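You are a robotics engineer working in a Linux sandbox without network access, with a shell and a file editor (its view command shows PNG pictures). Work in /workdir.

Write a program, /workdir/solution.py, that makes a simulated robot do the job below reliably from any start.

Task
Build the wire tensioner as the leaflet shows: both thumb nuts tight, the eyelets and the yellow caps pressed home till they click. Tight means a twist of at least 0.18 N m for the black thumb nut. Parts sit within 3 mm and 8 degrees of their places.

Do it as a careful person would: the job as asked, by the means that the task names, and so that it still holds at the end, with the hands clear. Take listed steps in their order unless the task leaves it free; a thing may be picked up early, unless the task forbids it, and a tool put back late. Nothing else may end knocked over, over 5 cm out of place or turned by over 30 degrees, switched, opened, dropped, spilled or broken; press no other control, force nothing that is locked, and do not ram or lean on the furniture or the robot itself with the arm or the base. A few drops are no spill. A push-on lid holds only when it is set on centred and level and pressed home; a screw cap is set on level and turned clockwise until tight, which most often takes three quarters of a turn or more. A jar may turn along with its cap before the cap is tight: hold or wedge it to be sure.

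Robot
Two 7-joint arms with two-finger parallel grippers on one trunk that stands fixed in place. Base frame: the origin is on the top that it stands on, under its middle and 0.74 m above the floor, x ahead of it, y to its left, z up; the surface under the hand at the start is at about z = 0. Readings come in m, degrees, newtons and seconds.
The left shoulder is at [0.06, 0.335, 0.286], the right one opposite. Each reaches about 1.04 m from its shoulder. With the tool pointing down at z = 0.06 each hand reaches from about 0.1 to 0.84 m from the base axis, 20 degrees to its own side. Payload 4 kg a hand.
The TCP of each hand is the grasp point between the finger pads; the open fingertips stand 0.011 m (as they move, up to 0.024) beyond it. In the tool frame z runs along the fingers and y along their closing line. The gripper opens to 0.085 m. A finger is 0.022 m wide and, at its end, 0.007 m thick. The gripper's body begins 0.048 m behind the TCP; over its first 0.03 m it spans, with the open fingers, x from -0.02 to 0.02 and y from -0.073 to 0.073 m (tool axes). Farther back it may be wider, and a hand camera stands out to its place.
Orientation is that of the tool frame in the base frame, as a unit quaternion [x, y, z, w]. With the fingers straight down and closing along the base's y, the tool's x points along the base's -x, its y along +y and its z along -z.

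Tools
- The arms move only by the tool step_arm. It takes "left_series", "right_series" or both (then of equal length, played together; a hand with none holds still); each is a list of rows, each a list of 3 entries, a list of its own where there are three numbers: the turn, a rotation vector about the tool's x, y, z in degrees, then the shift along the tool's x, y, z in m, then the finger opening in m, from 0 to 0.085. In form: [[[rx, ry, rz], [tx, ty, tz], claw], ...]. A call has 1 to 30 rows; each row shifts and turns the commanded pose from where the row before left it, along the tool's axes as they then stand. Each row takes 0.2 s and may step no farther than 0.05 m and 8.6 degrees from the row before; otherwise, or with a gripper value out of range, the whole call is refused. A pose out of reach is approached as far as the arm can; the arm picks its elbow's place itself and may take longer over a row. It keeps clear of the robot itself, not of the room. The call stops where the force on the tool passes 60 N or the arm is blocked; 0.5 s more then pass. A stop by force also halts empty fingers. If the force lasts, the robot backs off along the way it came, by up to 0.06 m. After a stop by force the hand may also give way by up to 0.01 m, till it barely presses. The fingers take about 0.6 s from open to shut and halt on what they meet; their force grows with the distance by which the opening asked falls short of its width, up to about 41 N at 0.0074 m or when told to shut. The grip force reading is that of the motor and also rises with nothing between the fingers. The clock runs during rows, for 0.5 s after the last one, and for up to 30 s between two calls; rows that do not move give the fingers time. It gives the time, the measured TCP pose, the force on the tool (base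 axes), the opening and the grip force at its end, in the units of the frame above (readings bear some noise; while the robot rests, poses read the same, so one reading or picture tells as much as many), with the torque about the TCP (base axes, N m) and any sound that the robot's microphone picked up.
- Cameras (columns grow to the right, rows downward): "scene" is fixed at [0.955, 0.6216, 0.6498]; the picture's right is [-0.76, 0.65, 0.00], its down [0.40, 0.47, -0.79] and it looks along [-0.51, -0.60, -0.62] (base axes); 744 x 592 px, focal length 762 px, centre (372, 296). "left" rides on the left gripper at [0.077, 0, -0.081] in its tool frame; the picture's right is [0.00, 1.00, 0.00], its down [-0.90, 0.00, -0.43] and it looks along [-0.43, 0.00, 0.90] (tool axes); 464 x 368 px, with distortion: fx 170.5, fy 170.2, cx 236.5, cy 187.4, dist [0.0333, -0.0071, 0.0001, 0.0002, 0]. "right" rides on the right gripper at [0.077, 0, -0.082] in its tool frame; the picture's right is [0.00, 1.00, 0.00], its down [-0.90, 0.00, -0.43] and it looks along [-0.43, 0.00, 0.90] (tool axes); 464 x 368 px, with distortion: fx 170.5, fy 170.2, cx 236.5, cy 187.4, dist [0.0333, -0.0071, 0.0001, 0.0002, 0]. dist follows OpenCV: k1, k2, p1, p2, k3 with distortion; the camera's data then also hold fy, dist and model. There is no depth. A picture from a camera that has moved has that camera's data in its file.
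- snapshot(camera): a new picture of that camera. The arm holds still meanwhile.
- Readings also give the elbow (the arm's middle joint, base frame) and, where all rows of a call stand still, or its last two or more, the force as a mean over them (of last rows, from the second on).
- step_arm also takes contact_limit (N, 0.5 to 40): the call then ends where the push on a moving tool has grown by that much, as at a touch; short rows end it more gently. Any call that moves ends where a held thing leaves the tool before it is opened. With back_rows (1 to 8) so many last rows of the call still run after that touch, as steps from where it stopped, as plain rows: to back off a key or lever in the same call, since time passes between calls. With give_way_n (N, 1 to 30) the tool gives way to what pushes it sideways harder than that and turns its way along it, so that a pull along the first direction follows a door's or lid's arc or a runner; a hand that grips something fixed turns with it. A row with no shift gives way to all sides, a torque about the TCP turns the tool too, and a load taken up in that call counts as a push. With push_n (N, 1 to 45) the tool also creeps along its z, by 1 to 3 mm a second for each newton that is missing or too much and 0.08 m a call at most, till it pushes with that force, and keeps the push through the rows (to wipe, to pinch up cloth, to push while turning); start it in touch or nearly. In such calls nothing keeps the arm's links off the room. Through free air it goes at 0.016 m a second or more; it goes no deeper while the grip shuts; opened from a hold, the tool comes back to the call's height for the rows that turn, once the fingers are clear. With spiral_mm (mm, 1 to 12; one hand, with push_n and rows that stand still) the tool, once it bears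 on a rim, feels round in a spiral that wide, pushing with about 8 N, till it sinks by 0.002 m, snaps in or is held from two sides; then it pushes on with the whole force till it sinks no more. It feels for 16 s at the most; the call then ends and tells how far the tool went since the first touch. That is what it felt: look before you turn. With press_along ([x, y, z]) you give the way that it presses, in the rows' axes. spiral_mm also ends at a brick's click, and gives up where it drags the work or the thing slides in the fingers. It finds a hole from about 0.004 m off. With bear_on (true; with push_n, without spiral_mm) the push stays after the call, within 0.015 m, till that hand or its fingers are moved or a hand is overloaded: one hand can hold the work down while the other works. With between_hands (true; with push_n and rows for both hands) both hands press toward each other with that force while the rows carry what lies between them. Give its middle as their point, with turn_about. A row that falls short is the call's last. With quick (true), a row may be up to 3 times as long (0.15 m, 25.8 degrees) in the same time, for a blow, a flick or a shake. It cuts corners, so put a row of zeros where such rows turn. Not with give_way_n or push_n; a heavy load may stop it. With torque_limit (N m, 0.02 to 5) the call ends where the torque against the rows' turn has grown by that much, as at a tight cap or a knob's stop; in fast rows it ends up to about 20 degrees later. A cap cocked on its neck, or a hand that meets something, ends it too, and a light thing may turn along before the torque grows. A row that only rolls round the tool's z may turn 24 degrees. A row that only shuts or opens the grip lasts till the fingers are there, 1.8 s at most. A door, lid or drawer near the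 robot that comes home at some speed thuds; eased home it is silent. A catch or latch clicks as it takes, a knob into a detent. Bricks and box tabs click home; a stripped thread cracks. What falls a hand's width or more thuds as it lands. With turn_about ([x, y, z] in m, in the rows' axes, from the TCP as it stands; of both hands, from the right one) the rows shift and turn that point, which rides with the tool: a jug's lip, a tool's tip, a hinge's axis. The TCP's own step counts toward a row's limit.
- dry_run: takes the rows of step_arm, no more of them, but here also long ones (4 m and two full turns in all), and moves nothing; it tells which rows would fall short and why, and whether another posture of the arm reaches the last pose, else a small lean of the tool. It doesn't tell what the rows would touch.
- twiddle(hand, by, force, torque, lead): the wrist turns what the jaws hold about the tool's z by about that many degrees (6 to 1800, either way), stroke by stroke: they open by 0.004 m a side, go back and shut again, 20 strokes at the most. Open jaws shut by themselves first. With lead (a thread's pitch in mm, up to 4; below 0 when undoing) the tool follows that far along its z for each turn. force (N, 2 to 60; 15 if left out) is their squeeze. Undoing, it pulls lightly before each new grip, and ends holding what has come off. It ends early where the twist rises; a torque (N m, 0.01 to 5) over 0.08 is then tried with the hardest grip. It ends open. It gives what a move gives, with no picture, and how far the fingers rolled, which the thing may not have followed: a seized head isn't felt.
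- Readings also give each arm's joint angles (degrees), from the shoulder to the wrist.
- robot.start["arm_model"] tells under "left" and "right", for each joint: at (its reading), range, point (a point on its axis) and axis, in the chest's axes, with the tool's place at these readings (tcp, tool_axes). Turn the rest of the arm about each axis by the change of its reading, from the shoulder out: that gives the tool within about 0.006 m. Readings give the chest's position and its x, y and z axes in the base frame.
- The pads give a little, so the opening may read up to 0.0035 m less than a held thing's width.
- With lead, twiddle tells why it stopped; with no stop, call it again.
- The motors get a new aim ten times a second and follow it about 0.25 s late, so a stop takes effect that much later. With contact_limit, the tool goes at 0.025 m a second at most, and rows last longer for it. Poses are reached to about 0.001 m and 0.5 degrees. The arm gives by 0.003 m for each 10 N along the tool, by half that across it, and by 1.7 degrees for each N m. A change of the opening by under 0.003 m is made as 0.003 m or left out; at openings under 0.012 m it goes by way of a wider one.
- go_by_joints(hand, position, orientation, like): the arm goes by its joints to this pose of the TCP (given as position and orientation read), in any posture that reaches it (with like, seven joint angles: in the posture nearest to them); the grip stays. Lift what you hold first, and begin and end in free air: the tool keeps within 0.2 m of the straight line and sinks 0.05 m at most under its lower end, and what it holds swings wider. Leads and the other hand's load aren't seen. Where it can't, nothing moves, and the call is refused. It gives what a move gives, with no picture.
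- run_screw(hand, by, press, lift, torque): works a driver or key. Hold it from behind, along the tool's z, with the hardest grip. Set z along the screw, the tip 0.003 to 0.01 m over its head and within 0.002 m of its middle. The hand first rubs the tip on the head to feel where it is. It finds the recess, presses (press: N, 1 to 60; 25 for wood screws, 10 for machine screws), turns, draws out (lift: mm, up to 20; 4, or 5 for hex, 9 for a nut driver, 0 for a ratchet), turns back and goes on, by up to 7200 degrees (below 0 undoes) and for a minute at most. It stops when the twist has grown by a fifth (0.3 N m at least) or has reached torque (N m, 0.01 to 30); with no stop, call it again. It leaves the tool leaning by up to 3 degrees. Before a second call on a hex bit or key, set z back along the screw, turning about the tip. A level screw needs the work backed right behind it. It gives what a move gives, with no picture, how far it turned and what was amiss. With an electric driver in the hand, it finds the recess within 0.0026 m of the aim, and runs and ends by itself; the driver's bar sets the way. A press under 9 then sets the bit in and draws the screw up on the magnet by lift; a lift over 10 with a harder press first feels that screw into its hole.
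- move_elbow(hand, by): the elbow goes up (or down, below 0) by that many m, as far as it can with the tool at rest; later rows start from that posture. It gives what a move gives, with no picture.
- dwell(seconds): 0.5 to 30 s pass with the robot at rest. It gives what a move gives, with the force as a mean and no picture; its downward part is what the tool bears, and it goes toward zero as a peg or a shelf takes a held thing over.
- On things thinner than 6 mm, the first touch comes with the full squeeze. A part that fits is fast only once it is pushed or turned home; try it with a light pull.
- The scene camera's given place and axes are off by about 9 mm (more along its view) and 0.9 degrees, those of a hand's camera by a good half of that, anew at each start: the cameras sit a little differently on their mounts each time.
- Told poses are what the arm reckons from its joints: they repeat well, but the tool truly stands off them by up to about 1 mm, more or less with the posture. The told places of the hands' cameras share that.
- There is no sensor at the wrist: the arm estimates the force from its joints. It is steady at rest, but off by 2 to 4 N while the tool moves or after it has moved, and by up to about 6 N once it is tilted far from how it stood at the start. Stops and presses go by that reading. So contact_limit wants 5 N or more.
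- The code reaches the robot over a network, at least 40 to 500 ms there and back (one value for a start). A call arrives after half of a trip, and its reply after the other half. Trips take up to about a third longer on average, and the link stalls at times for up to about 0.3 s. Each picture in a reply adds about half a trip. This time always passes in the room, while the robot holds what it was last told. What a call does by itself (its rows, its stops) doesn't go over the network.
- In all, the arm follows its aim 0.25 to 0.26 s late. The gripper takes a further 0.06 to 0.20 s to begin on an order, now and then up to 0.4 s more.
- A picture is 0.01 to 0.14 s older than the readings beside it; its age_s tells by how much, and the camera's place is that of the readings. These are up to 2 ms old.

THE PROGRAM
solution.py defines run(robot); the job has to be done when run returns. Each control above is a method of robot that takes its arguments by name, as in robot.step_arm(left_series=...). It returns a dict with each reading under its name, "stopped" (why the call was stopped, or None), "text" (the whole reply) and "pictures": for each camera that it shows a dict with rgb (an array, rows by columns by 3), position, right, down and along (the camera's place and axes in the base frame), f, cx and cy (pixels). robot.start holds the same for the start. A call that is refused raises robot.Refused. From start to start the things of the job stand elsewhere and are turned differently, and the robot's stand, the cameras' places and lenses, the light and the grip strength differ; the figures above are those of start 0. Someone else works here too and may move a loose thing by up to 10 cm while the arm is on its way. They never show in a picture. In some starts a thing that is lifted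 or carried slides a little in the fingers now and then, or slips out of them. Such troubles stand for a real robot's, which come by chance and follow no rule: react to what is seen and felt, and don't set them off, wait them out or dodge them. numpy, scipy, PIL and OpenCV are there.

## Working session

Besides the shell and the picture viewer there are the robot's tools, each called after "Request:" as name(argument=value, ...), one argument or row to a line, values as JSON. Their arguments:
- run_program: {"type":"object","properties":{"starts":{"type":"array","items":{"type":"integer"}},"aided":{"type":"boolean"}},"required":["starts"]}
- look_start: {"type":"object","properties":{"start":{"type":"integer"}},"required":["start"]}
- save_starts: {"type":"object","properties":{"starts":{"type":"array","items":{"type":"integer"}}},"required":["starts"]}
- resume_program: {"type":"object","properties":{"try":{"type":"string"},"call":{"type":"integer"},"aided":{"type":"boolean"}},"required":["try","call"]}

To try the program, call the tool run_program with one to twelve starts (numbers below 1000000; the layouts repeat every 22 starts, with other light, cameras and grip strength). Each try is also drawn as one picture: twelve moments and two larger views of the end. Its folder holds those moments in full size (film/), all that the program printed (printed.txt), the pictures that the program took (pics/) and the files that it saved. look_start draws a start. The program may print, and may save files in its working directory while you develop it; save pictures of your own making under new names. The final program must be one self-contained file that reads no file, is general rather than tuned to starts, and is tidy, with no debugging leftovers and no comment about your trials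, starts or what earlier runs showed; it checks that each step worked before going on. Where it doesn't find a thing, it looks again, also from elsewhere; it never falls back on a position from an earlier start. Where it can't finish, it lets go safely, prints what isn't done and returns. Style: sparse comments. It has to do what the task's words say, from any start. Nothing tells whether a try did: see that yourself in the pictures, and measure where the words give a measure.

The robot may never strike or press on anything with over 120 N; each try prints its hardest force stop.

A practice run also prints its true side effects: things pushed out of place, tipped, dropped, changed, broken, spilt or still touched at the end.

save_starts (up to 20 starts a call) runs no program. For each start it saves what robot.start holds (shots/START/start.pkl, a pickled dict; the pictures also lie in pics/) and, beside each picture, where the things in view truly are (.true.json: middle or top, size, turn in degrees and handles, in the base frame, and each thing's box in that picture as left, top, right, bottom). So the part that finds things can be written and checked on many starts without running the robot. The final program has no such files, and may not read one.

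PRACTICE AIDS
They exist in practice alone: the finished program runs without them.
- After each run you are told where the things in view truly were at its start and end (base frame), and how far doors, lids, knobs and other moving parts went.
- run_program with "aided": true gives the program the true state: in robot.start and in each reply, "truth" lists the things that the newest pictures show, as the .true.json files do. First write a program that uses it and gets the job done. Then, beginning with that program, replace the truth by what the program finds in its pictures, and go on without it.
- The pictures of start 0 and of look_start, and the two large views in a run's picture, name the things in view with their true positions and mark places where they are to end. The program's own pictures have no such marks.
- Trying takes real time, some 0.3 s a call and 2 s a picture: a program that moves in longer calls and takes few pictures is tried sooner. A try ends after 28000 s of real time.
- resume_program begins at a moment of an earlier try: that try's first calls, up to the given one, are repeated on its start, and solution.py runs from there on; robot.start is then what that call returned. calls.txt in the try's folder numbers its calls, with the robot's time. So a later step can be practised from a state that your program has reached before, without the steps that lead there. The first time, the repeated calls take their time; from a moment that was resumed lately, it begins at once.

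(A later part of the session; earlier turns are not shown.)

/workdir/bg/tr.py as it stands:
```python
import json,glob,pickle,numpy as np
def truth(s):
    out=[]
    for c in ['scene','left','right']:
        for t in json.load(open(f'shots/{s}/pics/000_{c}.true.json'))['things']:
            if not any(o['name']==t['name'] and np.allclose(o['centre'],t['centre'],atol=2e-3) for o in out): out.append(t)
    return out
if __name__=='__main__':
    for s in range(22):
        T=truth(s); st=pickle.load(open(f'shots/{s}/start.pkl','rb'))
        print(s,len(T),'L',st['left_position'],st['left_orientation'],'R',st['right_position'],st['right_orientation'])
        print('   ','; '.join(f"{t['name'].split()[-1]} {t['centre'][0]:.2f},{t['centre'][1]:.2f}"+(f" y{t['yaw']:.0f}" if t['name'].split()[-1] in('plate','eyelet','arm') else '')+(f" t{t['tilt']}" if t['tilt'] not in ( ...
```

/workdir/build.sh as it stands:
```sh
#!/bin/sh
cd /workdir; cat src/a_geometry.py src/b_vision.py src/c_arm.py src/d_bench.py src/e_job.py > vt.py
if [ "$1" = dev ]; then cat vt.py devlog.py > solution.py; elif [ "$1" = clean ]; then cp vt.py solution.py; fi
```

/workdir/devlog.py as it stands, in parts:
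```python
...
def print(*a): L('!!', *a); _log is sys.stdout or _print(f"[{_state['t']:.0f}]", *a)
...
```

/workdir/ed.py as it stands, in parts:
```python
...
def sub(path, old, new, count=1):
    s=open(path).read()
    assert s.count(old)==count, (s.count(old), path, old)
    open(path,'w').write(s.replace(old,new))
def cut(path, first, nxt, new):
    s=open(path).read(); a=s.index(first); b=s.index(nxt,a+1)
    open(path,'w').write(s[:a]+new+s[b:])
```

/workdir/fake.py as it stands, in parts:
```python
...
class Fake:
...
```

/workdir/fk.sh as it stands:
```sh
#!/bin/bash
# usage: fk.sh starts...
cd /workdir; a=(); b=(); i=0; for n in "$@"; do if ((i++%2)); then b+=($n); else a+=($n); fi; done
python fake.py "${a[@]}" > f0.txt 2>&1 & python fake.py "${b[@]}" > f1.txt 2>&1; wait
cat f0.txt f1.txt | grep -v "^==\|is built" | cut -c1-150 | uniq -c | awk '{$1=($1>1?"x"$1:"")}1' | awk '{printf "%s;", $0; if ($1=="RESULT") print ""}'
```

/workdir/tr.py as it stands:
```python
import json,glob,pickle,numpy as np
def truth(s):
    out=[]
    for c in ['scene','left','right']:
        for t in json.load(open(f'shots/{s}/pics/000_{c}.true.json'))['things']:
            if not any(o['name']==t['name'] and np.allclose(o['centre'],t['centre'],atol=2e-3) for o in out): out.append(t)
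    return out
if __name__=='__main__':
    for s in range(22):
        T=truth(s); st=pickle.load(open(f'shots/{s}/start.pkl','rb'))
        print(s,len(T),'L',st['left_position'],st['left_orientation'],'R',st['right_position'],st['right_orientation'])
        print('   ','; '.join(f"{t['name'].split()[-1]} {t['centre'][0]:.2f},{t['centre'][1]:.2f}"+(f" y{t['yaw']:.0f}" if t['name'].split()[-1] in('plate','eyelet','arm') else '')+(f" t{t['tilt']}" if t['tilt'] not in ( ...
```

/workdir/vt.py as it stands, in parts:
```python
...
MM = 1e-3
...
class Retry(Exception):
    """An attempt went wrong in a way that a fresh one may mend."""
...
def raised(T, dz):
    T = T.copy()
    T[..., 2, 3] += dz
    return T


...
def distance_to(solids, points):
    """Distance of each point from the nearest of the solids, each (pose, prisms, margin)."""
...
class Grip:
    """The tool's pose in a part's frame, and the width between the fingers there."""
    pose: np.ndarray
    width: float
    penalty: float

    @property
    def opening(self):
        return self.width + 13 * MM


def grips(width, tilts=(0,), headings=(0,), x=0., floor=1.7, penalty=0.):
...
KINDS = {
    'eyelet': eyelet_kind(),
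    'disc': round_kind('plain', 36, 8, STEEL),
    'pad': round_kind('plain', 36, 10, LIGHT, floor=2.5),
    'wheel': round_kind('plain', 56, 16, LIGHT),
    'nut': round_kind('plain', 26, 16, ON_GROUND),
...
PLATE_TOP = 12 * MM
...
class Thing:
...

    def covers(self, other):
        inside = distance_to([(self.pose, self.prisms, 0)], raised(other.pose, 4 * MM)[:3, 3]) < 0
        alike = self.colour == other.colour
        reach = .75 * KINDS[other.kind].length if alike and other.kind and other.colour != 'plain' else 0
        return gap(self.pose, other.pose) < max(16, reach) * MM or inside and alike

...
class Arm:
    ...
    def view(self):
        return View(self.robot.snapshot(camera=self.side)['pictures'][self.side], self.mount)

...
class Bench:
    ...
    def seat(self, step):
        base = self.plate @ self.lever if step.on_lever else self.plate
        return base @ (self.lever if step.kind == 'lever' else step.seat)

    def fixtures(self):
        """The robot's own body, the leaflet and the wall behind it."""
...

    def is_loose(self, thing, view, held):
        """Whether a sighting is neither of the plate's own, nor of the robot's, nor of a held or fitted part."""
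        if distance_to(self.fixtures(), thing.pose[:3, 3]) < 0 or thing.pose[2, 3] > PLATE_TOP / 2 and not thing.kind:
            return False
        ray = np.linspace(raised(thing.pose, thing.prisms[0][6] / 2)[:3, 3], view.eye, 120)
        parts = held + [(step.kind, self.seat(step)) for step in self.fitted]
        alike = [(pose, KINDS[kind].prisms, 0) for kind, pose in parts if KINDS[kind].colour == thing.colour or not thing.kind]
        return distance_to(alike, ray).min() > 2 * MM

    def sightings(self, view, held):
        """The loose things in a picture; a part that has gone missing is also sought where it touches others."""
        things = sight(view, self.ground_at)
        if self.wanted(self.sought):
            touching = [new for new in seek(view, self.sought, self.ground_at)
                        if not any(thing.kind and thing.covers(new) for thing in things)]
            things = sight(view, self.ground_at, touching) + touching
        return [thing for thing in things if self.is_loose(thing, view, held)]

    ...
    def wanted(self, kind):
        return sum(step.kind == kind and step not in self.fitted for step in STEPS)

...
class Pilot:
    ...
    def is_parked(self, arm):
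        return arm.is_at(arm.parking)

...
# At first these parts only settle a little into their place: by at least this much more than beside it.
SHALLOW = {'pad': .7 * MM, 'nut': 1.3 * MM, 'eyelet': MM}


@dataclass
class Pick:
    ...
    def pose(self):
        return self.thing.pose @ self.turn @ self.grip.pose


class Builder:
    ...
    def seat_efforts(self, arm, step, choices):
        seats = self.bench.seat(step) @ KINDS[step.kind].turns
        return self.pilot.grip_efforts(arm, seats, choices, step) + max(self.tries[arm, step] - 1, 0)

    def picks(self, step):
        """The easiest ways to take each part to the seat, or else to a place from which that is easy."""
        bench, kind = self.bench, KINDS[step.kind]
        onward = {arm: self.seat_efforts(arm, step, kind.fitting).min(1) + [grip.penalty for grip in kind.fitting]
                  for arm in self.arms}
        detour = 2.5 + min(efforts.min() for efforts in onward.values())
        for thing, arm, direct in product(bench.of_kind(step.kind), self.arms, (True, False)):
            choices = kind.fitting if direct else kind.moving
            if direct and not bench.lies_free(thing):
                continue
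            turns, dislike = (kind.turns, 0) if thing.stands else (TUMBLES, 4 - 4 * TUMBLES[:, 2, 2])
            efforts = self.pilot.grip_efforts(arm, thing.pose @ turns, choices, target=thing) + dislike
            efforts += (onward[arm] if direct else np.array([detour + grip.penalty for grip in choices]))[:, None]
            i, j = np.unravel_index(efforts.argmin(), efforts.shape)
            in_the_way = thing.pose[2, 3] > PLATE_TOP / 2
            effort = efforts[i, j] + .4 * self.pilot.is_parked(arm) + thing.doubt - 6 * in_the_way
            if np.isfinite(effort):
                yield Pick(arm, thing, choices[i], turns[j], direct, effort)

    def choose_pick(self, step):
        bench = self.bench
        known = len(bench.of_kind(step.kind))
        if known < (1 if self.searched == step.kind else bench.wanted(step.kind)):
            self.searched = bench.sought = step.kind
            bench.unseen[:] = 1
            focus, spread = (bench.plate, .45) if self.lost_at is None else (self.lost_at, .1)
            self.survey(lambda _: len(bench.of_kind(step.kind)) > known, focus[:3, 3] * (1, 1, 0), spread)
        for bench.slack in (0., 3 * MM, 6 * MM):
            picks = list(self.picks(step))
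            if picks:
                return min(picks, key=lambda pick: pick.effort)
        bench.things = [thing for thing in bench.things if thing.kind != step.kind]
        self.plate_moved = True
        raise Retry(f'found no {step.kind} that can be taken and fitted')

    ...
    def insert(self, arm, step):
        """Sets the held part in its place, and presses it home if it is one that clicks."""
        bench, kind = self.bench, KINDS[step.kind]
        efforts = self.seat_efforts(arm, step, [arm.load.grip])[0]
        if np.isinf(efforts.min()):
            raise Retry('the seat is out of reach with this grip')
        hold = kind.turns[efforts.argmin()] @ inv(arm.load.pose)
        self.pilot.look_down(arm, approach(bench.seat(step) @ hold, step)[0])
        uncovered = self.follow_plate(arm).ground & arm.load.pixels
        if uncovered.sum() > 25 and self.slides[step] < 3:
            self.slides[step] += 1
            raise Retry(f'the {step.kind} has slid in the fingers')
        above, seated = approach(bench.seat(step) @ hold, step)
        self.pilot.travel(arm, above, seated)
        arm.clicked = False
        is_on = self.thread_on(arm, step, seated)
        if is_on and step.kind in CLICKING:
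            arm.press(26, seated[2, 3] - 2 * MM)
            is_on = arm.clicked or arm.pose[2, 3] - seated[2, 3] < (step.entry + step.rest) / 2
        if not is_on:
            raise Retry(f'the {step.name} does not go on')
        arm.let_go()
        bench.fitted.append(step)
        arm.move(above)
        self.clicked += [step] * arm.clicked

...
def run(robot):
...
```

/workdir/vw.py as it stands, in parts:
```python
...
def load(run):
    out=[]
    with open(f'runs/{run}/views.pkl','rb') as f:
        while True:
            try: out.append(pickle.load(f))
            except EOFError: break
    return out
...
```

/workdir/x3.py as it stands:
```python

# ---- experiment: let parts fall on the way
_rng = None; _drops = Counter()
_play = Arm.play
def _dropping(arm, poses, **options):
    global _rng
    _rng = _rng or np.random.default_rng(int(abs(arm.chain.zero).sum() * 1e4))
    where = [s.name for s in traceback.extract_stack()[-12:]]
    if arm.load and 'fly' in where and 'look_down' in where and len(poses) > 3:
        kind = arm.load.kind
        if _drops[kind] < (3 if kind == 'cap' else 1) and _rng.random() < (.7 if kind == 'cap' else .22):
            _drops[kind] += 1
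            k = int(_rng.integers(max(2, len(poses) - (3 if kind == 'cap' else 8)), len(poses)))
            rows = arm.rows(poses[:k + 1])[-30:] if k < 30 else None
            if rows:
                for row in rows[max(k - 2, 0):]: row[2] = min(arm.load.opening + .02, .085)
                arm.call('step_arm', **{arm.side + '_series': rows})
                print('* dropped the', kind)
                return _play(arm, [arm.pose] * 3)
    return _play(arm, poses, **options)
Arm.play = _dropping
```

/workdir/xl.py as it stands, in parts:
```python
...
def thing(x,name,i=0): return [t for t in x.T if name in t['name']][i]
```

```bash
cd /workdir; TROUBLE=1 LOG=1 python fake.py 3 > l3.txt 2>&1; grep -n -A40 "STEP dancer" l3.txt | cut -c1-220 | head -70
```

```text
202:[277 762s] STEP dancer arm real 21
203-[277 762s]   pick left lever (179.7,-301.0,0.0 y98.7) (176,-278,28 h-81 t15) aside e6.9 s0.62 w0.96
204-[278 767s]   flew right (271,-588,249 h-50 t0) [-29, 7, 25, 111, -4, 63, 5]
205-[279 773s]   flew left (174,-268,106 h-81 t15) [66, 44, -22, 86, 24, 39, -16]
206-[281 775s]   flew left (176,-278,53 h-81 t15) [68, 50, -20, 85, 26, 34, -18]
207-[282 777s]     feel free [-0.  0.  0.] F 0.0
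208-[284 779s]   took (180.0,-301.0,0.0 y98.9) s0.79 op 15.9 in hand [0. 0. 0.]
209-   * slid lever
210-[286 784s]     move_elbow {'by': 0.2} (474.1,123.2,106.5 y-135.0) F [0, 0, 0.0] op 0.01586470588235294 q [4, 41, -23, 93, 1, 54, 113] []
211-[286 784s]   flew left (474,123,106 h-135 t15) [4, 41, -23, 93, 1, 54, 113]
212-[289 788s]     move_elbow {'by': 0.2} (466.2,116.2,52.8 y-135.0) F [0, 0, 0.0] op 0.01586470588235294 q [5, 46, -22, 96, 2, 46, 112] []
213-[289 788s]   flew left (466,116,53 h-135 t15) [5, 46, -22, 96, 2, 46, 112]
214-[290 790s]     feel touch [-0.   0.1  1.5] F 0.0
215-[290 790s]     let go, part at (450.0,100.0,0.5 y45.1)
216-[293 793s]   flew left (474,124,106 h-135 t15) [4, 41, -22, 93, 1, 54, 113]
217-[294 793s]   aside (474,124,106 h-135 t15)
218-[294 793s]   pick left lever (448.4,98.5,0.0 y45.2) (436,86,26 h45 t0) direct e2.9 s0.80 w0.98
219-[296 802s]     move_elbow {'by': 0.2} (435.7,85.7,105.7 y45.2) F [0, 0, 0.0] op 0.029 q [48, 34, 23, 103, -17, 46, -62] []
220-[296 802s]   flew left (436,86,106 h45 t0) [48, 34, 23, 103, -17, 46, -62]
221-[298 803s]   flew left (436,86,51 h45 t0) [46, 40, 20, 106, -20, 38, -60]
222-[299 806s]     feel free [-0.  -0.  -0.1] F 0.0
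223-[302 808s]   took (448.4,98.5,0.0 y45.2) s0.81 op 15.9 in hand [ 0.   0.  -0.1]
224-[302 808s] !! the seat is out of reach with this grip
225:[302 808s] STEP dancer arm real 23
226-[303 813s]   flew left (450,118,106 h-90 t0) [18, 34, -15, 103, 12, 45, 51]
227-[305 814s]   flew left (450,118,51 h-90 t0) [20, 39, -13, 106, 14, 36, 49]
228-[306 817s]     feel touch [-0.1 -0.   1. ] F 0.0
229-[306 817s]     let go, part at (449.9,100.0,0.0 y-90.0)
230-[309 820s]   flew left (450,118,106 h-90 t0) [18, 34, -15, 103, 12, 45, 51]
231-[310 820s]   aside (450,118,106 h-90 t0)
232-[310 820s]   pick left lever (449.9,100.0,0.0 y-90.0) (450,118,26 h-90 t0) direct e2.9 s0.82 w0.98
233-[311 821s]   flew left (450,118,106 h-90 t0) [18, 34, -15, 103, 12, 45, 51]
234-[313 822s]   flew left (450,118,51 h-90 t0) [20, 39, -13, 106, 14, 36, 49]
235-[314 825s]     feel free [-0.1 -0.  -0.1] F 0.0
236-[317 827s]   took (450.0,100.0,0.0 y-90.0) s0.81 op 15.9 in hand [-0.   0.  -0.1]
237-[317 827s] !! the seat is out of reach with this grip
238:[317 827s] STEP dancer arm real 24
239-[318 828s]   flew left (450,118,106 h-90 t0) [18, 34, -15, 103, 12, 45, 51]
240-[320 830s]   flew left (450,118,51 h-90 t0) [20, 39, -13, 106, 14, 36, 49]
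241-[321 832s]     feel touch [-0.1  0.   1. ] F 0.0
242-[321 832s]     let go, part at (449.9,100.0,0.0 y-90.0)
243-[324 835s]   flew left (450,118,106 h-90 t0) [18, 34, -15, 103, 12, 45, 51]
244-[325 835s]   aside (450,118,106 h-90 t0)
245-[325 835s]   pick right lever (449.9,100.0,0.0 y-90.0) (450,118,26 h90 t0) direct e3.7 s0.82 w0.98
246-[326 840s]   flew left (268,586,250 h50 t0) [-26, 7, 28, 111, -4, 63, 6]
247-[327 846s]   flew right (450,118,106 h90 t0) [40, 50, -18, 69, 15, 63, 31]
248-[329 847s]   flew right (450,118,51 h90 t0) [41, 54, -17, 71, 16, 56, 30]
249-[330 850s]     feel free [-0. -0.  0.] F 0.0
250-[333 852s]   took (449.8,100.0,0.0 y-90.0) s0.80 op 15.9 in hand [0. 0. 0.]
251-[333 852s] !! the seat is out of reach with this grip
252:[333 852s] STEP dancer arm real 25
253-[334 854s]   flew right (463,113,106 h45 t0) [44, 50, -7, 68, 6, 63, -6]
254-[336 856s]   flew right (463,113,51 h45 t0) [44, 54, -6, 70, 6, 56, -7]
255-[337 858s]     feel touch [-0. -0.  1.] F 0.0
256-[337 858s]     let go, part at (450.0,100.0,-0.0 y-135.0)
257-[340 861s]   flew right (463,113,106 h45 t0) [44, 50, -7, 68, 6, 63, -6]
258-[341 861s]   aside (463,113,106 h45 t0)
259-[341 861s]   pick right lever (449.9,100.1,0.0 y-135.0) (463,113,26 h45 t0) direct e3.2 s0.80 w0.98
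260-[342 862s]   flew right (463,113,106 h45 t0) [44, 50, -7, 68, 6, 63, -6]
261-[344 864s]   flew right (463,113,51 h45 t0) [44, 54, -6, 70, 6, 56, -7]
262-[345 866s]     feel free [ 0. -0.  0.] F 0.0
263-[348 869s]   took (449.9,100.1,0.0 y-134.9) s0.80 op 15.9 in hand [0. 0. 0.]
264-[348 869s] !! the seat is out of reach with this grip
265:[348 869s] STEP dancer arm real 26
266-[349 870s]   flew right (463,113,106 h45 t0) [44, 50, -7, 68, 6, 63, -6]
267-[351 871s]   flew right (463,113,51 h45 t0) [44, 54, -6, 70, 6, 56, -7]
268-[352 874s]     feel touch [-0. -0.  1.] F 0.0
269-[352 874s]     let go, part at (450.0,100.0,0.0 y-135.1)
270-[355 877s]   flew right (463,113,106 h45 t0) [44, 50, -7, 68, 6, 63, -6]
271-[356 877s]   aside (463,113,106 h45 t0)
```

```bash
cd /workdir; sed -n 150,220p fake.py; grep -n "BEARINGS\|located" l3.txt | cut -c1-500
```

```text
            if o: d,st,e=s.support(o,N@s.held[h][1])
            elif s.open[h]<.002:
                for x in s.objs:
                    tip=carry(N,np.array([[0,0,.0237]]))[0]; top=x.pose[2,3]+(.02 if x.kind=='eyelet' else .014)
                    if x.step and x.kind in('cap','eyelet') and norm(tip[:2]-x.pose[:2,3])<.012: o,st,d=x,x.step,tip[2]-top
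            if d<0:
                s.f[h]=-d/.0003
                if st and o.kind in('cap','eyelet') and not o.home and s.f[h]>25 and not contact_limit and (not s.held[h] or s.rng.random()>.2*s.trouble):
                    o.home,o.step=True,st; s.text.append('heard: snap'); d+=st.rest; o.pose=s.seat(st); s.f[h]=-d/.0003
                N=raised(N,-d)
                if contact_limit or s.f[h]>60: stopped='touch'; s.cmd[h]=N; s.f[h]=0.
            s.q[h]=s.track(h,s.q[h],s.tool(h),N); T=s.tool(h)
            if gap(T,N)>.003: s.text.append('out of reach'); s.cmd[h]=T; s.bad.append((round(s.t),h,'short')); break
            if s.held[h]:
                o=s.held[h][0]; o.pose=T@s.held[h][1]
                if s.trouble and len(rows)>6 and not contact_limit:
                    x=s.rng.random()
                    if x<.004*s.trouble: s.held[h][1]=frame(.002,0,.001)@s.held[h][1]; print('   * slid',o.kind)
                    elif x<.008*s.trouble: o.pose=s.freeplace(o.pose[:3,3],.05,o); s.held[h]=None; s.open[h]=0.; stopped='the held thing left the tool'; print('   * dropped',o.kind)
            s.check(h)
            if stopped: break
        s.t+=.7; return s.reply(stopped)
    def move_elbow(s,hand,by):
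        s.t+=2; ch=s.ch[hand]; T=s.tool(hand); q=s.q[hand]
        while abs(q[2])>.4:
            n=ch.settle((q-np.eye(7)[2]*.05*np.sign(q[2]))[None],T)[0]
            if not (abs(n)<ch.limits[1]).all() or abs(n[2])>abs(q[2])-1e-3: break
            q=n
        s.q[hand]=q; return s.reply()
    def go_by_joints(s,hand,position,orientation,like):
        s.t+=8; s.q[hand]=np.radians(like); s.cmd[hand]=s.tool(hand); print('   * go_by_joints'); return s.reply()
    def twiddle(s,hand,by,lead,torque=1):
        s.held[hand]=None
        T=s.tool(hand); o=min((o for o in s.objs if o.kind=='nut'),key=lambda o:gap(o.pose,T)); n=min(by,2160-o.turned); o.turned+=n; s.t+=12+n/15
        if norm(o.pose[:2,3]-T[:2,3])>.002: s.bad.append('twiddle off')
        o.pose=raised(o.pose,-n/360e3); o.home=o.turned>=2160; s.cmd[hand]=raised(T,-n/360e3); s.q[hand]=s.track(hand,s.q[hand],T,s.cmd[hand]); s.open[hand]=.0385
        return s.reply('the twist at the wrist rose to the torque asked for' if n<by else None,**{'fingers rolled':n})
if __name__=='__main__':
    import os
    trouble=float(os.environ.get('TROUBLE',0))
    if os.environ.get('LOG'): exec(open('devlog.py').read().replace("open('log.txt','w',buffering=1)","sys.stdout"),vt.__dict__)
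    for n in map(int,sys.argv[1:]):
        t0=time.time(); F=Fake(n,trouble); print('== start',n,flush=True)
        vt.run(F)
        print('   RESULT',n,'ok' if all(o.step and (o.home or not o.step.rest) for o in F.objs) else 'FAILED','t',round(F.t),'calls',F.calls,'pics',F.pics,'cpu',round(time.time()-t0),[min((b for b in F.bad if b[1:3]==k),key=lambda b:b[-1]) for k in {b[1:3] for b in F.bad}],flush=True)
12:[15 33s]   located 4 (295.0,0.0,0.0 y-90.0) [-1.8 -0.8  1.7] [0.09 0.   0.2 ]
18:[25 54s]   located 4 (295.0,0.0,0.0 y-90.1) [-5.7  1.9 -2. ] [-0.4   0.05  0.23]
19:[25 54s] BEARINGS (569.0,-74.9,0.0 y2.4) eyelet 519,-241; eyelet 420,62; pulley 419,-11; cap 396,-128; cap 368,-246; pad 493,-20; disc 319,240; nut 157,100; disc 186,257; nut 139,-4; pad 406,217; lever 180,-301; cap 269,-301; pulley 344,-319; wheel 463,140
```

```bash
cd /workdir; cat > t_3.py <<'E'
import fake,vt,numpy as np
from vt import *
o=vt.Builder.insert
def ins(s,arm,step):
    if step.kind=='lever':
        print([(t.kind,t.colour,(t.pose[:3,3]*1e3).round(),(t.prisms[0]*1e3).round(),round(t.seen_from,2)) for t in s.bench.things], s.bench.seat(step)[:3,3]); raise SystemExit
    o(s,arm,step)
vt.Builder.insert=ins
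vt.run(fake.Fake(3,1))
E
python t_3.py
```

```text
   * go_by_joints
   * moved disc
   * slid lever
[('pulley', 'pink', array([419., -11.,   0.]), array([ 0.,  0.,  0.,  0., 16.,  0., 12.]), np.float64(0.23)), ('cap', 'yellow', array([ 396., -128.,    0.]), array([ 0.,  0.,  0.,  0.,  8.,  0., 14.]), np.float64(0.3)), ('cap', 'yellow', array([ 368., -246.,    0.]), array([ 0.,  0.,  0.,  0.,  8.,  0., 14.]), np.float64(0.29)), ('cap', 'yellow', array([ 269., -301.,    0.]), array([ 0.,  0.,  0.,  0.,  8.,  0., 14.]), np.float64(0.22)), ('pulley', 'pink', array([ 345., -321.,    0.]), array([ 0.,  0.,  0.,  0., 16.,  0., 12.]), np.float64(0.26)), ('eyelet', 'red', array([ 351., -116.,   12.]), array([-4.,  0., 16., 11.,  0.,  0., 12.]), np.float64(0.31))] [ 0.30586271 -0.08577931  0.012     ]
```

```bash
cd /workdir; cat > p.py <<'E'
from ed import *
cut(B,"    def is_loose(","    def sightings(",'''    def is_loose(self, thing, view, held):
        """Whether a sighting is neither of the plate's own, nor of the robot's, nor of a held or fitted part."""
        is_sought = self.wanted(self.sought) and thing.kind == ('disc' if self.sought == 'pad' else self.sought)
        if distance_to(self.fixtures(), thing.pose[:3, 3]) < 0 or thing.is_raised and not is_sought:
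            return False
        ray = np.linspace(raised(thing.pose, thing.prisms[0][6] / 2)[:3, 3], view.eye, 120)
        parts = held + [(step.kind, self.seat(step)) for step in self.fitted]
        alike = [(pose, KINDS[kind].prisms, 0) for kind, pose in parts if KINDS[kind].colour == thing.colour or not thing.kind]
        return distance_to(alike, ray).min() > (6 if thing.is_raised else 2) * MM

''')
sub(V,"    def covers(self, other):",'''    @property
    def is_raised(self):
        return self.pose[2, 3] > PLATE_TOP / 3

    def covers(self, other):''')
sub(J,'''            in_the_way = thing.pose[2, 3] > PLATE_TOP / 2
            effort = efforts[i, j] + .4 * self.pilot.is_parked(arm) + thing.doubt - 6 * in_the_way
''','''            effort = efforts[i, j] + .4 * self.pilot.is_parked(arm) + thing.doubt - 6 * thing.is_raised
''')
sub(J,'''        efforts = self.seat_efforts(arm, step, [arm.load.grip])[0]
        if np.isinf(efforts.min()):
            raise Retry('the seat is out of reach with this grip')
''','''        for bench.slack in SLACKS:
            efforts = self.seat_efforts(arm, step, [arm.load.grip])[0]
            if np.isfinite(efforts.min()):
                break
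        else:
            raise Retry('the seat is out of reach with this grip')
''')
sub(J,"for bench.slack in (0., 3 * MM, 6 * MM):","for bench.slack in SLACKS:")
sub(J,"'eyelet': MM}\n","'eyelet': MM}\nSLACKS = (0., 3 * MM, 6 * MM)\n")
E
python p.py; ./build.sh dev; TROUBLE=1 ./fk.sh 3 9; cat vt.py devlog.py x3.py > solution.py
```

```text
 * go_by_joints; * moved disc; * dropped lever; the lever slipped out of the fingers; RESULT 3 ok t 967 calls 441 pics 81 cpu 33 [];
 * go_by_joints; * moved pad; * dropped pad; the pad slipped out of the fingers; the upper pad has not stayed on; RESULT 9 ok t 1096 calls 499 pics 93 cpu 39 [];
```

Request:
run_program(
  starts=[61,62,63,64,65,74,79,80,82,66,68,70],
  aided=true,
)

```text
start 61: the program ran to its end; ended at 1360 s after 824 calls; force stops 0; side effects: none; picture: runs/031_start61/film.png
truly, at the start (base frame, m): tensioner plate middle [0.536, -0.167, 0.029], turned -143.0 degrees; steel pressure disc middle [0.546, 0.023, 0.004], turned 108.0 degrees; white wiper pad middle [0.404, 0.071, 0.005], turned 28.0 degrees; white wiper pad middle [0.295, -0.236, 0.005], turned -167.0 degrees; steel pressure disc middle [0.343, 0.112, 0.004], turned 96.0 degrees; tension wheel middle [0.283, -0.11, 0.008], turned 4.0 degrees; orange dancer arm middle [0.758, -0.226, 0.016], turned 60.0 degrees; pink guide pulley middle [0.522, 0.151, 0.006], turned 154.0 degrees; pink guide pulley middle [0.837, -0.169, 0.006], turned 171.0 degrees; black thumb nut middle [0.45, 0.166, 0.008], turned 101.0 degrees; black thumb nut middle [0.341, 0.056, 0.008], turned 68.0 degrees; yellow retaining cap middle [0.764, 0.203, 0.007], turned -177.0 degrees; yellow retaining cap middle [0.456, 0.063, 0.007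], turned 73.0 degrees; yellow retaining cap middle [0.753, -0.123, 0.007], turned 79.0 degrees; red wire eyelet middle [0.622, 0.032, 0.007], turned -14.0 degrees; red wire eyelet middle [0.931, 0.083, 0.007], turned -90.0 degrees
truly, at the end (base frame, m): tensioner plate middle [0.535, -0.165, 0.029], turned -143.0 degrees; steel pressure disc middle [0.574, -0.092, 0.018], turned 100.0 degrees; white wiper pad middle [0.574, -0.092, 0.027], turned 7.0 degrees; white wiper pad middle [0.574, -0.092, 0.037], turned -137.0 degrees; steel pressure disc middle [0.574, -0.093, 0.046], turned 59.0 degrees; tension wheel middle [0.563, -0.182, 0.022], turned 56.0 degrees; orange dancer arm middle [0.473, -0.227, 0.028], turned 164.0 degrees; pink guide pulley middle [0.486, -0.151, 0.02], turned 145.0 degrees; pink guide pulley middle [0.431, -0.215, 0.029], turned -86.0 degrees; black thumb nut middle [0.574, -0.092, 0.058], turned 76.0 degrees; black thumb nut middle [0.563, -0.182, 0.039], turned 29.0 degrees; yellow retaining cap middle [0.431, -0.215, 0.042], turned 82.0 degrees; yellow retaining cap middle [0.486, -0.15, 0.033], turned 64.0 degrees; yellow retaining cap middle [0.513, -0.239, 0.029], turned -165.0 degrees; red wire eyelet middle [0.461, -0.285, 0.023], turned 38.0 degrees; red wire eyelet middle [0.619, -0.058, 0.023], turned 39.0 degrees
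[117] * dropped the eyelet
[119] the eyelet slipped out of the fingers
[973] * dropped the pulley
[974] the pulley slipped out of the fingers
[1118] * dropped the cap
[1119] the cap slipped out of the fingers
[1134] * dropped the cap
[1136] the cap slipped out of the fingers
[1160] the cap over the plate pulley has not stayed on
[1171] * dropped the cap
[1173] the cap slipped out of the fingers
[1360] the tensioner is built

start 62: the program ran to its end; ended at 1105 s after 666 calls; force stops 0; side effects: none; picture: runs/031_start62/film.png
truly, at the start (base frame, m): tensioner plate middle [0.295, 0.05, 0.029], turned -90.0 degrees; steel pressure disc middle [0.522, 0.102, 0.004], turned -90.0 degrees; white wiper pad middle [0.372, 0.385, 0.005], turned -122.0 degrees; white wiper pad middle [0.16, 0.336, 0.005], turned 121.0 degrees; steel pressure disc middle [0.176, 0.232, 0.004], turned 110.0 degrees; tension wheel middle [0.456, 0.287, 0.008], turned 33.0 degrees; orange dancer arm middle [0.181, -0.301, 0.016], turned 103.0 degrees; pink guide pulley middle [0.099, -0.056, 0.006], turned 5.0 degrees; pink guide pulley middle [0.148, 0.046, 0.006], turned 135.0 degrees; black thumb nut middle [0.217, 0.405, 0.008], turned 113.0 degrees; black thumb nut middle [0.072, 0.101, 0.008], turned 150.0 degrees; yellow retaining cap middle [0.184, 0.092, 0.007], turned -178.0 degrees; yellow retaining cap middle [0.195, -0.202, 0.007], turned -1.0 degrees; yellow retaining cap middle [0.454, -0.173, 0.007], turned -78.0 degrees; red wire eyelet middle [0.456, 0.016, 0.011], turned 0.0 degrees; red wire eyelet middle [0.339, -0.144, 0.007], turned 40.0 degrees
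truly, at the end (base frame, m): tensioner plate middle [0.295, 0.05, 0.029], turned -90.0 degrees; steel pressure disc middle [0.26, 0.125, 0.046], turned 96.0 degrees; tension wheel middle [0.325, 0.063, 0.022], turned 94.0 degrees; orange dancer arm middle [0.181, -0.301, 0.016], turned 103.0 degrees; pink guide pulley middle [0.099, -0.056, 0.006], turned 5.0 degrees; pink guide pulley middle [0.148, 0.046, 0.006], turned 135.0 degrees; black thumb nut middle [0.26, 0.125, 0.058], turned -106.0 degrees; black thumb nut middle [0.289, 0.035, 0.023], turned -11.0 degrees; yellow retaining cap middle [0.184, 0.092, 0.007], turned -178.0 degrees; yellow retaining cap middle [0.195, -0.202, 0.007], turned -1.0 degrees; yellow retaining cap middle [0.454, -0.173, 0.007], turned -78.0 degrees; red wire eyelet middle [0.345, -0.082, 0.023], turned -92.0 degrees; red wire eyelet middle [0.26, 0.182, 0.023], turned -92.0 degrees
[130] the eyelet slipped out of the fingers
[447] the disc is not where it was
[542] * dropped the nut
[544] the nut slipped out of the fingers
[550] the nut is not where it was
[828] the nut is not where it was
[844] the nut is not where it was
[855] that is no nut
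[872] the nut is not where it was
[888] the nut has slid in the fingers
[907] the nut is not where it was
[920] the nut is not where it was
[937] the nut is not where it was
[952] the nut has slid in the fingers
[980] the nut has slid in the fingers
[1031] the thumb nut over the wheel has not stayed on
[1041] that is no nut
[1048] that is no nut
[1065] the nut is not where it was
[1080] that is no nut
[1098] the nut is not where it was
[1104] not done: thumb nut over the wheel, dancer arm, pulley on the plate, pulley on the dancer arm, cap over the plate pulley, cap on the pivot, cap on the dancer arm

start 63: the program ran to its end; ended at 1240 s after 710 calls; force stops 0; side effects: none; picture: runs/031_start63/film.png
truly, at the start (base frame, m): tensioner plate middle [0.55, -0.055, 0.029], turned 0.0 degrees; steel pressure disc middle [0.23, -0.048, 0.004], turned -11.0 degrees; white wiper pad middle [0.416, 0.071, 0.005], turned -152.0 degrees; white wiper pad middle [0.366, 0.159, 0.005], turned -78.0 degrees; steel pressure disc middle [0.423, -0.189, 0.004], turned -167.0 degrees; tension wheel middle [0.525, 0.08, 0.008], turned 28.0 degrees; orange dancer arm middle [0.746, -0.09, 0.016], turned 99.0 degrees; pink guide pulley middle [0.566, -0.23, 0.006], turned -30.0 degrees; pink guide pulley middle [0.724, 0.16, 0.006], turned -161.0 degrees; black thumb nut middle [0.555, 0.182, 0.008], turned -23.0 degrees; black thumb nut middle [0.454, -0.276, 0.008], turned -1.0 degrees; yellow retaining cap middle [0.5, -0.209, 0.007], turned -72.0 degrees; yellow retaining cap middle [0.838, 0.05, 0.007], turned -40.0 degrees; yellow retaining cap middle [0.814, -0.226, 0.007], turned 12.0 degrees; red wire eyelet middle [0.81, -0.081,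 0.007], turned 91.0 degrees; red wire eyelet middle [0.26, 0.03, 0.007], turned -159.0 degrees
truly, at the end (base frame, m): tensioner plate middle [0.548, -0.055, 0.029], turned 0.0 degrees; steel pressure disc middle [0.474, -0.09, 0.046], turned 9.0 degrees; white wiper pad middle [0.474, -0.09, 0.037], turned -169.0 degrees; white wiper pad middle [0.474, -0.09, 0.027], turned -58.0 degrees; steel pressure disc middle [0.474, -0.09, 0.018], turned -150.0 degrees; tension wheel middle [0.537, -0.025, 0.022], turned 14.0 degrees; orange dancer arm middle [0.634, -0.043, 0.028], turned -55.0 degrees; pink guide pulley middle [0.579, -0.096, 0.02], turned -14.0 degrees; pink guide pulley middle [0.659, -0.079, 0.029], turned 96.0 degrees; black thumb nut middle [0.474, -0.09, 0.058], turned -110.0 degrees; black thumb nut middle [0.536, -0.025, 0.039], turned 15.0 degrees; yellow retaining cap middle [0.579, -0.096, 0.033], turned -37.0 degrees; yellow retaining cap middle [0.838, 0.05, 0.007], turned -40.0 degrees; yellow retaining cap middle [0.524, 0.04, 0.007], turned 157.0 degrees; red wire eyelet middle [0.68, -0.004, 0.023], turned -180.0 degrees; red wire eyelet middle [0.417, -0.09, 0.023], turned 1.0 degrees
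[155] * dropped the eyelet
[157] the eyelet slipped out of the fingers
[244] the disc slipped out of the fingers
[347] the disc slipped out of the fingers
[1057] * dropped the cap
[1060] the cap slipped out of the fingers
[1067] that is no cap
[1076] the cap needs another grip
[1085] the cap needs another grip
[1089] the cap needs another grip
[1116] the cap needs another grip
[1129] the cap needs another grip
[1138] the cap needs another grip
[1148] the cap needs another grip
[1153] the cap needs another grip
[1165] that is no cap
[1173] that is no cap
[1176] the cap needs another grip
[1185] the cap needs another grip
[1190] the cap needs another grip
[1232] * dropped the cap
[1233] the cap slipped out of the fingers
[1240] not done: cap on the pivot, cap on the dancer arm

start 64: the program ran to its end; ended at 1367 s after 1017 calls; force stops 0; side effects: none; picture: runs/031_start64/film.png
truly, at the start (base frame, m): tensioner plate middle [0.45, -0.055, 0.029], turned 0.0 degrees; steel pressure disc middle [0.228, -0.14, 0.004], turned 66.0 degrees; white wiper pad middle [0.443, -0.234, 0.005], turned -29.0 degrees; white wiper pad middle [0.41, 0.099, 0.005], turned -2.0 degrees; steel pressure disc middle [0.332, 0.17, 0.004], turned 14.0 degrees; tension wheel middle [0.206, 0.021, 0.008], turned 131.0 degrees; orange dancer arm middle [0.67, -0.067, 0.016], turned -80.0 degrees; pink guide pulley middle [0.799, -0.22, 0.006], turned -7.0 degrees; pink guide pulley middle [0.831, -0.045, 0.006], turned 43.0 degrees; black thumb nut middle [0.334, 0.06, 0.008], turned 151.0 degrees; black thumb nut middle [0.399, 0.165, 0.008], turned 102.0 degrees; yellow retaining cap middle [0.605, 0.15, 0.007], turned 46.0 degrees; yellow retaining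 cap middle [0.684, 0.146, 0.007], turned 18.0 degrees; yellow retaining cap middle [0.485, 0.154, 0.007], turned 34.0 degrees; red wire eyelet middle [0.641, -0.209, 0.007], turned 153.0 degrees; red wire eyelet middle [0.732, -0.008, 0.007], turned 173.0 degrees
truly, at the end (base frame, m): tensioner plate middle [0.45, -0.055, 0.029], turned 0.0 degrees; steel pressure disc middle [0.375, -0.09, 0.018], turned 95.0 degrees; white wiper pad middle [0.375, -0.09, 0.027], turned -19.0 degrees; white wiper pad middle [0.375, -0.09, 0.037], turned -31.0 degrees; steel pressure disc middle [0.36, 0.072, 0.018], turned 102.0 degrees; tension wheel middle [0.206, 0.021, 0.008], turned 131.0 degrees; orange dancer arm middle [0.67, -0.067, 0.016], turned -80.0 degrees; pink guide pulley middle [0.799, -0.22, 0.006], turned -7.0 degrees; pink guide pulley middle [0.831, -0.045, 0.006], turned 43.0 degrees; black thumb nut middle [0.334, 0.06, 0.008], turned 151.0 degrees; black thumb nut middle [0.399, 0.165, 0.008], turned 102.0 degrees; yellow retaining cap middle [0.605, 0.15, 0.007], turned 46.0 degrees; yellow retaining cap middle [0.684, 0.146, 0.007], turned 18.0 degrees; yellow retaining cap middle [0.485, 0.154, 0.007], turned 34.0 degrees; red wire eyelet middle [0.318, -0.09, 0.023], turned -1.0 degrees; red wire eyelet middle [0.582, -0.005, 0.023], turned 179.0 degrees
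[289] * dropped the disc
[291] the disc slipped out of the fingers
[385] found no disc that can be taken and fitted
[485] found no disc that can be taken and fitted
[549] the disc is not where it was
[564] the disc is not where it was
[640] found no disc that can be taken and fitted
[743] found no disc that can be taken and fitted
[840] found no disc that can be taken and fitted
[943] found no disc that can be taken and fitted
[977] the disc is not where it was
[1052] found no disc that can be taken and fitted
[1149] found no disc that can be taken and fitted
[1188] the disc is not where it was
[1245] the disc is not where it was
[1318] found no disc that can be taken and fitted
[1359] the disc is not where it was
[1366] not done: upper steel disc, tension wheel, thumb nut over the discs, thumb nut over the wheel, dancer arm, pulley on the plate, pulley on the dancer arm, cap over the plate pulley, cap on the pivot, cap on the dancer arm

start 65: the program ran to its end; ended at 1422 s after 758 calls; force stops 0; side effects: none; picture: runs/031_start65/film.png
truly, at the start (base frame, m): tensioner plate middle [0.295, 0.05, 0.029], turned -90.0 degrees; steel pressure disc middle [0.195, 0.378, 0.004], turned -69.0 degrees; white wiper pad middle [0.407, 0.307, 0.005], turned -13.0 degrees; white wiper pad middle [0.442, 0.389, 0.005], turned -126.0 degrees; steel pressure disc middle [0.425, 0.196, 0.004], turned 89.0 degrees; tension wheel middle [0.508, -0.005, 0.008], turned -105.0 degrees; orange dancer arm middle [0.177, -0.149, 0.016], turned -21.0 degrees; pink guide pulley middle [0.158, 0.153, 0.006], turned 10.0 degrees; pink guide pulley middle [0.106, -0.023, 0.006], turned 132.0 degrees; black thumb nut middle [0.106, 0.181, 0.008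], turned 14.0 degrees; black thumb nut middle [0.524, -0.135, 0.008], turned -3.0 degrees; yellow retaining cap middle [0.372, -0.296, 0.007], turned 118.0 degrees; yellow retaining cap middle [0.121, 0.035, 0.007], turned 104.0 degrees; yellow retaining cap middle [0.487, -0.348, 0.007], turned 125.0 degrees; red wire eyelet middle [0.358, -0.184, 0.007], turned 75.0 degrees; red wire eyelet middle [0.177, -0.266, 0.007], turned -19.0 degrees
truly, at the end (base frame, m): tensioner plate middle [0.297, 0.047, 0.029], turned -90.0 degrees; steel pressure disc middle [0.262, 0.122, 0.018], turned 90.0 degrees; tension wheel middle [0.327, 0.059, 0.022], turned -78.0 degrees; orange dancer arm middle [0.307, -0.039, 0.028], turned -145.0 degrees; pink guide pulley middle [0.255, 0.017, 0.02], turned 55.0 degrees; pink guide pulley middle [0.38, 0.009, 0.014], turned -71.0 degrees; black thumb nut middle [0.327, 0.059, 0.039], turned 62.0 degrees; yellow retaining cap middle [0.372, -0.296, 0.007], turned 118.0 degrees; yellow retaining cap middle [0.121, 0.035, 0.007], turned 104.0 degrees; yellow retaining cap middle [0.487, -0.348, 0.007], turned 125.0 degrees; red wire eyelet middle [0.262, 0.179, 0.024], turned -92.0 degrees; red wire eyelet middle [0.346, -0.085, 0.023], turned 91.0 degrees
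[256] * dropped the disc
[258] the disc slipped out of the fingers
[303] that is a disc
[308] the pad is not where it was
[321] the fingers missed the pad
[399] the pad is not where it was
[527] * dropped the nut
[529] the nut slipped out of the fingers
[540] the thumb nut over the discs has not stayed on
[545] the nut needs another grip
[792] that is no nut
[806] the nut needs another grip
[1115] the pulley needs another grip
[1243] * dropped the pulley
[1244] the pulley slipped out of the fingers
[1253] the pulley needs another grip
[1253] found no pulley that can be taken and fitted
[1276] the pulley needs another grip
[1276] found no pulley that can be taken and fitted
[1299] the pulley needs another grip
[1299] found no pulley that can be taken and fitted
[1321] the pulley needs another grip
[1321] found no pulley that can be taken and fitted
[1345] the pulley needs another grip
[1345] found no pulley that can be taken and fitted
[1368] the pulley needs another grip
[1368] found no pulley that can be taken and fitted
[1390] the pulley needs another grip
[1390] found no pulley that can be taken and fitted
[1415] the pulley needs another grip
[1421] not done: pulley on the dancer arm, cap over the plate pulley, cap on the pivot, cap on the dancer arm

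start 74: the program ran to its end; ended at 985 s after 885 calls; force stops 0; side effects: none; picture: runs/031_start74/film.png
truly, at the start (base frame, m): tensioner plate middle [0.245, 0.15, 0.029], turned -90.0 degrees; steel pressure disc middle [0.036, 0.234, 0.004], turned 176.0 degrees; white wiper pad middle [0.169, 0.376, 0.005], turned -160.0 degrees; white wiper pad middle [0.301, 0.425, 0.005], turned 149.0 degrees; steel pressure disc middle [0.372, 0.184, 0.004], turned -166.0 degrees; tension wheel middle [0.381, 0.453, 0.008], turned 48.0 degrees; orange dancer arm middle [0.288, -0.104, 0.016], turned 123.0 degrees; pink guide pulley middle [0.279, -0.241, 0.006], turned 148.0 degrees; black thumb nut middle [0.493, 0.167, 0.008], turned -84.0 degrees; black thumb nut middle [0.423, -0.056, 0.008], turned -34.0 degrees; yellow retaining cap middle [0.462, 0.114, 0.007], turned 18.0 degrees; yellow retaining cap middle [0.434, 0.176, 0.007], turned -16.0 degrees; yellow retaining cap middle [0.345, 0.136, 0.007], turned -69.0 degrees; red wire eyelet middle [0.079, 0.125, 0.007], turned -114.0 degrees; red wire eyelet middle [0.16, -0.071, 0.007], turned -120.0 degrees; leaflet middle [0.632, 0.199, 0.133], turned -89.0 degrees
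truly, at the end (base frame, m): 
[177] the disc is not where it was
[245] * dropped the pad
[246] the pad slipped out of the fingers
[436] * dropped the nut
[437] the nut slipped out of the fingers
[476] the thumb nut over the discs has not stayed on
[603] the right hand did not get there: out of reach
[610] the nut slipped out of the fingers
[628] the right hand did not get there: out of reach
[654] the right hand did not get there: out of reach
[681] the right hand did not get there: out of reach
[707] the right hand did not get there: out of reach
[733] the right hand did not get there: out of reach
[760] the right hand did not get there: out of reach
[764] the nut slipped out of the fingers
[778] the nut has slid in the fingers
[797] the nut has slid in the fingers
[818] the nut has slid in the fingers
[891] the thumb nut over the discs does not go on
[966] the thumb nut over the discs does not go on
[985] not done: thumb nut over the discs, thumb nut over the wheel, dancer arm, pulley on the plate, pulley on the dancer arm, cap over the plate pulley, cap on the pivot, cap on the dancer arm

start 79: the program ran to its end; ended at 944 s after 463 calls; force stops 0; side effects: none; picture: runs/031_start79/film.png
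truly, at the start (base frame, m): tensioner plate middle [0.295, -0.05, 0.029], turned -90.0 degrees; steel pressure disc middle [0.448, -0.014, 0.004], turned 139.0 degrees; white wiper pad middle [0.296, 0.226, 0.005], turned -11.0 degrees; white wiper pad middle [0.49, 0.202, 0.005], turned 94.0 degrees; steel pressure disc middle [0.304, 0.305, 0.004], turned 35.0 degrees; tension wheel middle [0.383, 0.295, 0.008], turned -105.0 degrees; orange dancer arm middle [0.186, -0.418, 0.016], turned 89.0 degrees; pink guide pulley middle [0.339, -0.318, 0.006], turned -44.0 degrees; pink guide pulley middle [0.044, -0.148, 0.006], turned -153.0 degrees; black thumb nut middle [0.09, 0.126, 0.008], turned -58.0 degrees; black thumb nut middle [0.42, 0.11, 0.008], turned 59.0 degrees; yellow retaining cap middle [0.522, -0.229, 0.007], turned -173.0 degrees; yellow retaining cap middle [0.151, -0.259, 0.007], turned 155.0 degrees; yellow retaining cap middle [0.254, -0.421, 0.007], turned -147.0 degrees; red wire eyelet middle [0.5, -0.297, 0.007], turned -151.0 degrees; red wire eyelet middle [0.15, 0.061, 0.007], turned -32.0 degrees
truly, at the end (base frame, m): tensioner plate middle [0.295, -0.051, 0.029], turned -90.0 degrees; steel pressure disc middle [0.26, 0.024, 0.046], turned 155.0 degrees; white wiper pad middle [0.26, 0.025, 0.027], turned 0.0 degrees; white wiper pad middle [0.261, 0.025, 0.037], turned 77.0 degrees; steel pressure disc middle [0.261, 0.024, 0.018], turned 18.0 degrees; tension wheel middle [0.325, -0.039, 0.022], turned -120.0 degrees; orange dancer arm middle [0.403, -0.065, 0.025], turned 157.0 degrees; pink guide pulley middle [0.339, -0.318, 0.006], turned -44.0 degrees; pink guide pulley middle [0.044, -0.148, 0.006], turned -153.0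 degrees; black thumb nut middle [0.325, -0.039, 0.039], turned -98.0 degrees; black thumb nut middle [0.26, 0.025, 0.058], turned 37.0 degrees; yellow retaining cap middle [0.522, -0.229, 0.007], turned -173.0 degrees; yellow retaining cap middle [0.151, -0.259, 0.007], turned 155.0 degrees; yellow retaining cap middle [0.254, -0.421, 0.007], turned -147.0 degrees; red wire eyelet middle [0.345, -0.183, 0.023], turned 91.0 degrees; red wire eyelet middle [0.261, 0.082, 0.023], turned 91.0 degrees
[233] the fingers missed the pad
[236] the pad is not where it was
[761] no clear way for the left arm
[817] * dropped the lever
[819] the lever slipped out of the fingers
[826] the lever needs another grip
[838] the lever needs another grip
[842] the lever needs another grip
[852] the lever needs another grip
[860] the lever needs another grip
[869] the lever needs another grip
[878] the lever needs another grip
[886] the lever needs another grip
[894] the lever needs another grip
[903] the lever needs another grip
[912] the lever needs another grip
[920] the lever needs another grip
[920] found no lever that can be taken and fitted
[938] the lever needs another grip
[944] not done: dancer arm, pulley on the plate, pulley on the dancer arm, cap over the plate pulley, cap on the pivot, cap on the dancer arm

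start 80: the program ran to its end; ended at 1181 s after 676 calls; force stops 0; side effects: none; picture: runs/031_start80/film.png
truly, at the start (base frame, m): tensioner plate middle [0.45, -0.055, 0.029], turned 0.0 degrees; steel pressure disc middle [0.151, 0.114, 0.004], turned 105.0 degrees; white wiper pad middle [0.382, 0.057, 0.005], turned 167.0 degrees; white wiper pad middle [0.424, 0.144, 0.005], turned 154.0 degrees; steel pressure disc middle [0.194, -0.16, 0.004], turned 58.0 degrees; tension wheel middle [0.208, 0.02, 0.008], turned 175.0 degrees; orange dancer arm middle [0.72, -0.27, 0.016], turned 44.0 degrees; pink guide pulley middle [0.517, 0.166, 0.006], turned -19.0 degrees; pink guide pulley middle [0.719, 0.042, 0.006], turned 129.0 degrees; black thumb nut middle [0.26, 0.124, 0.008], turned 110.0 degrees; black thumb nut middle [0.432, -0.215, 0.008], turned -164.0 degrees; yellow retaining cap middle [0.613, 0.131, 0.007], turned 112.0 degrees; yellow retaining cap middle [0.441, 0.054, 0.007], turned -121.0 degrees; yellow retaining cap middle [0.89, 0.046, 0.007], turned -71.0 degrees; red wire eyelet middle [0.709, 0.173, 0.007], turned 87.0 degrees; red wire eyelet middle [0.359, 0.114, 0.007], turned -32.0 degrees
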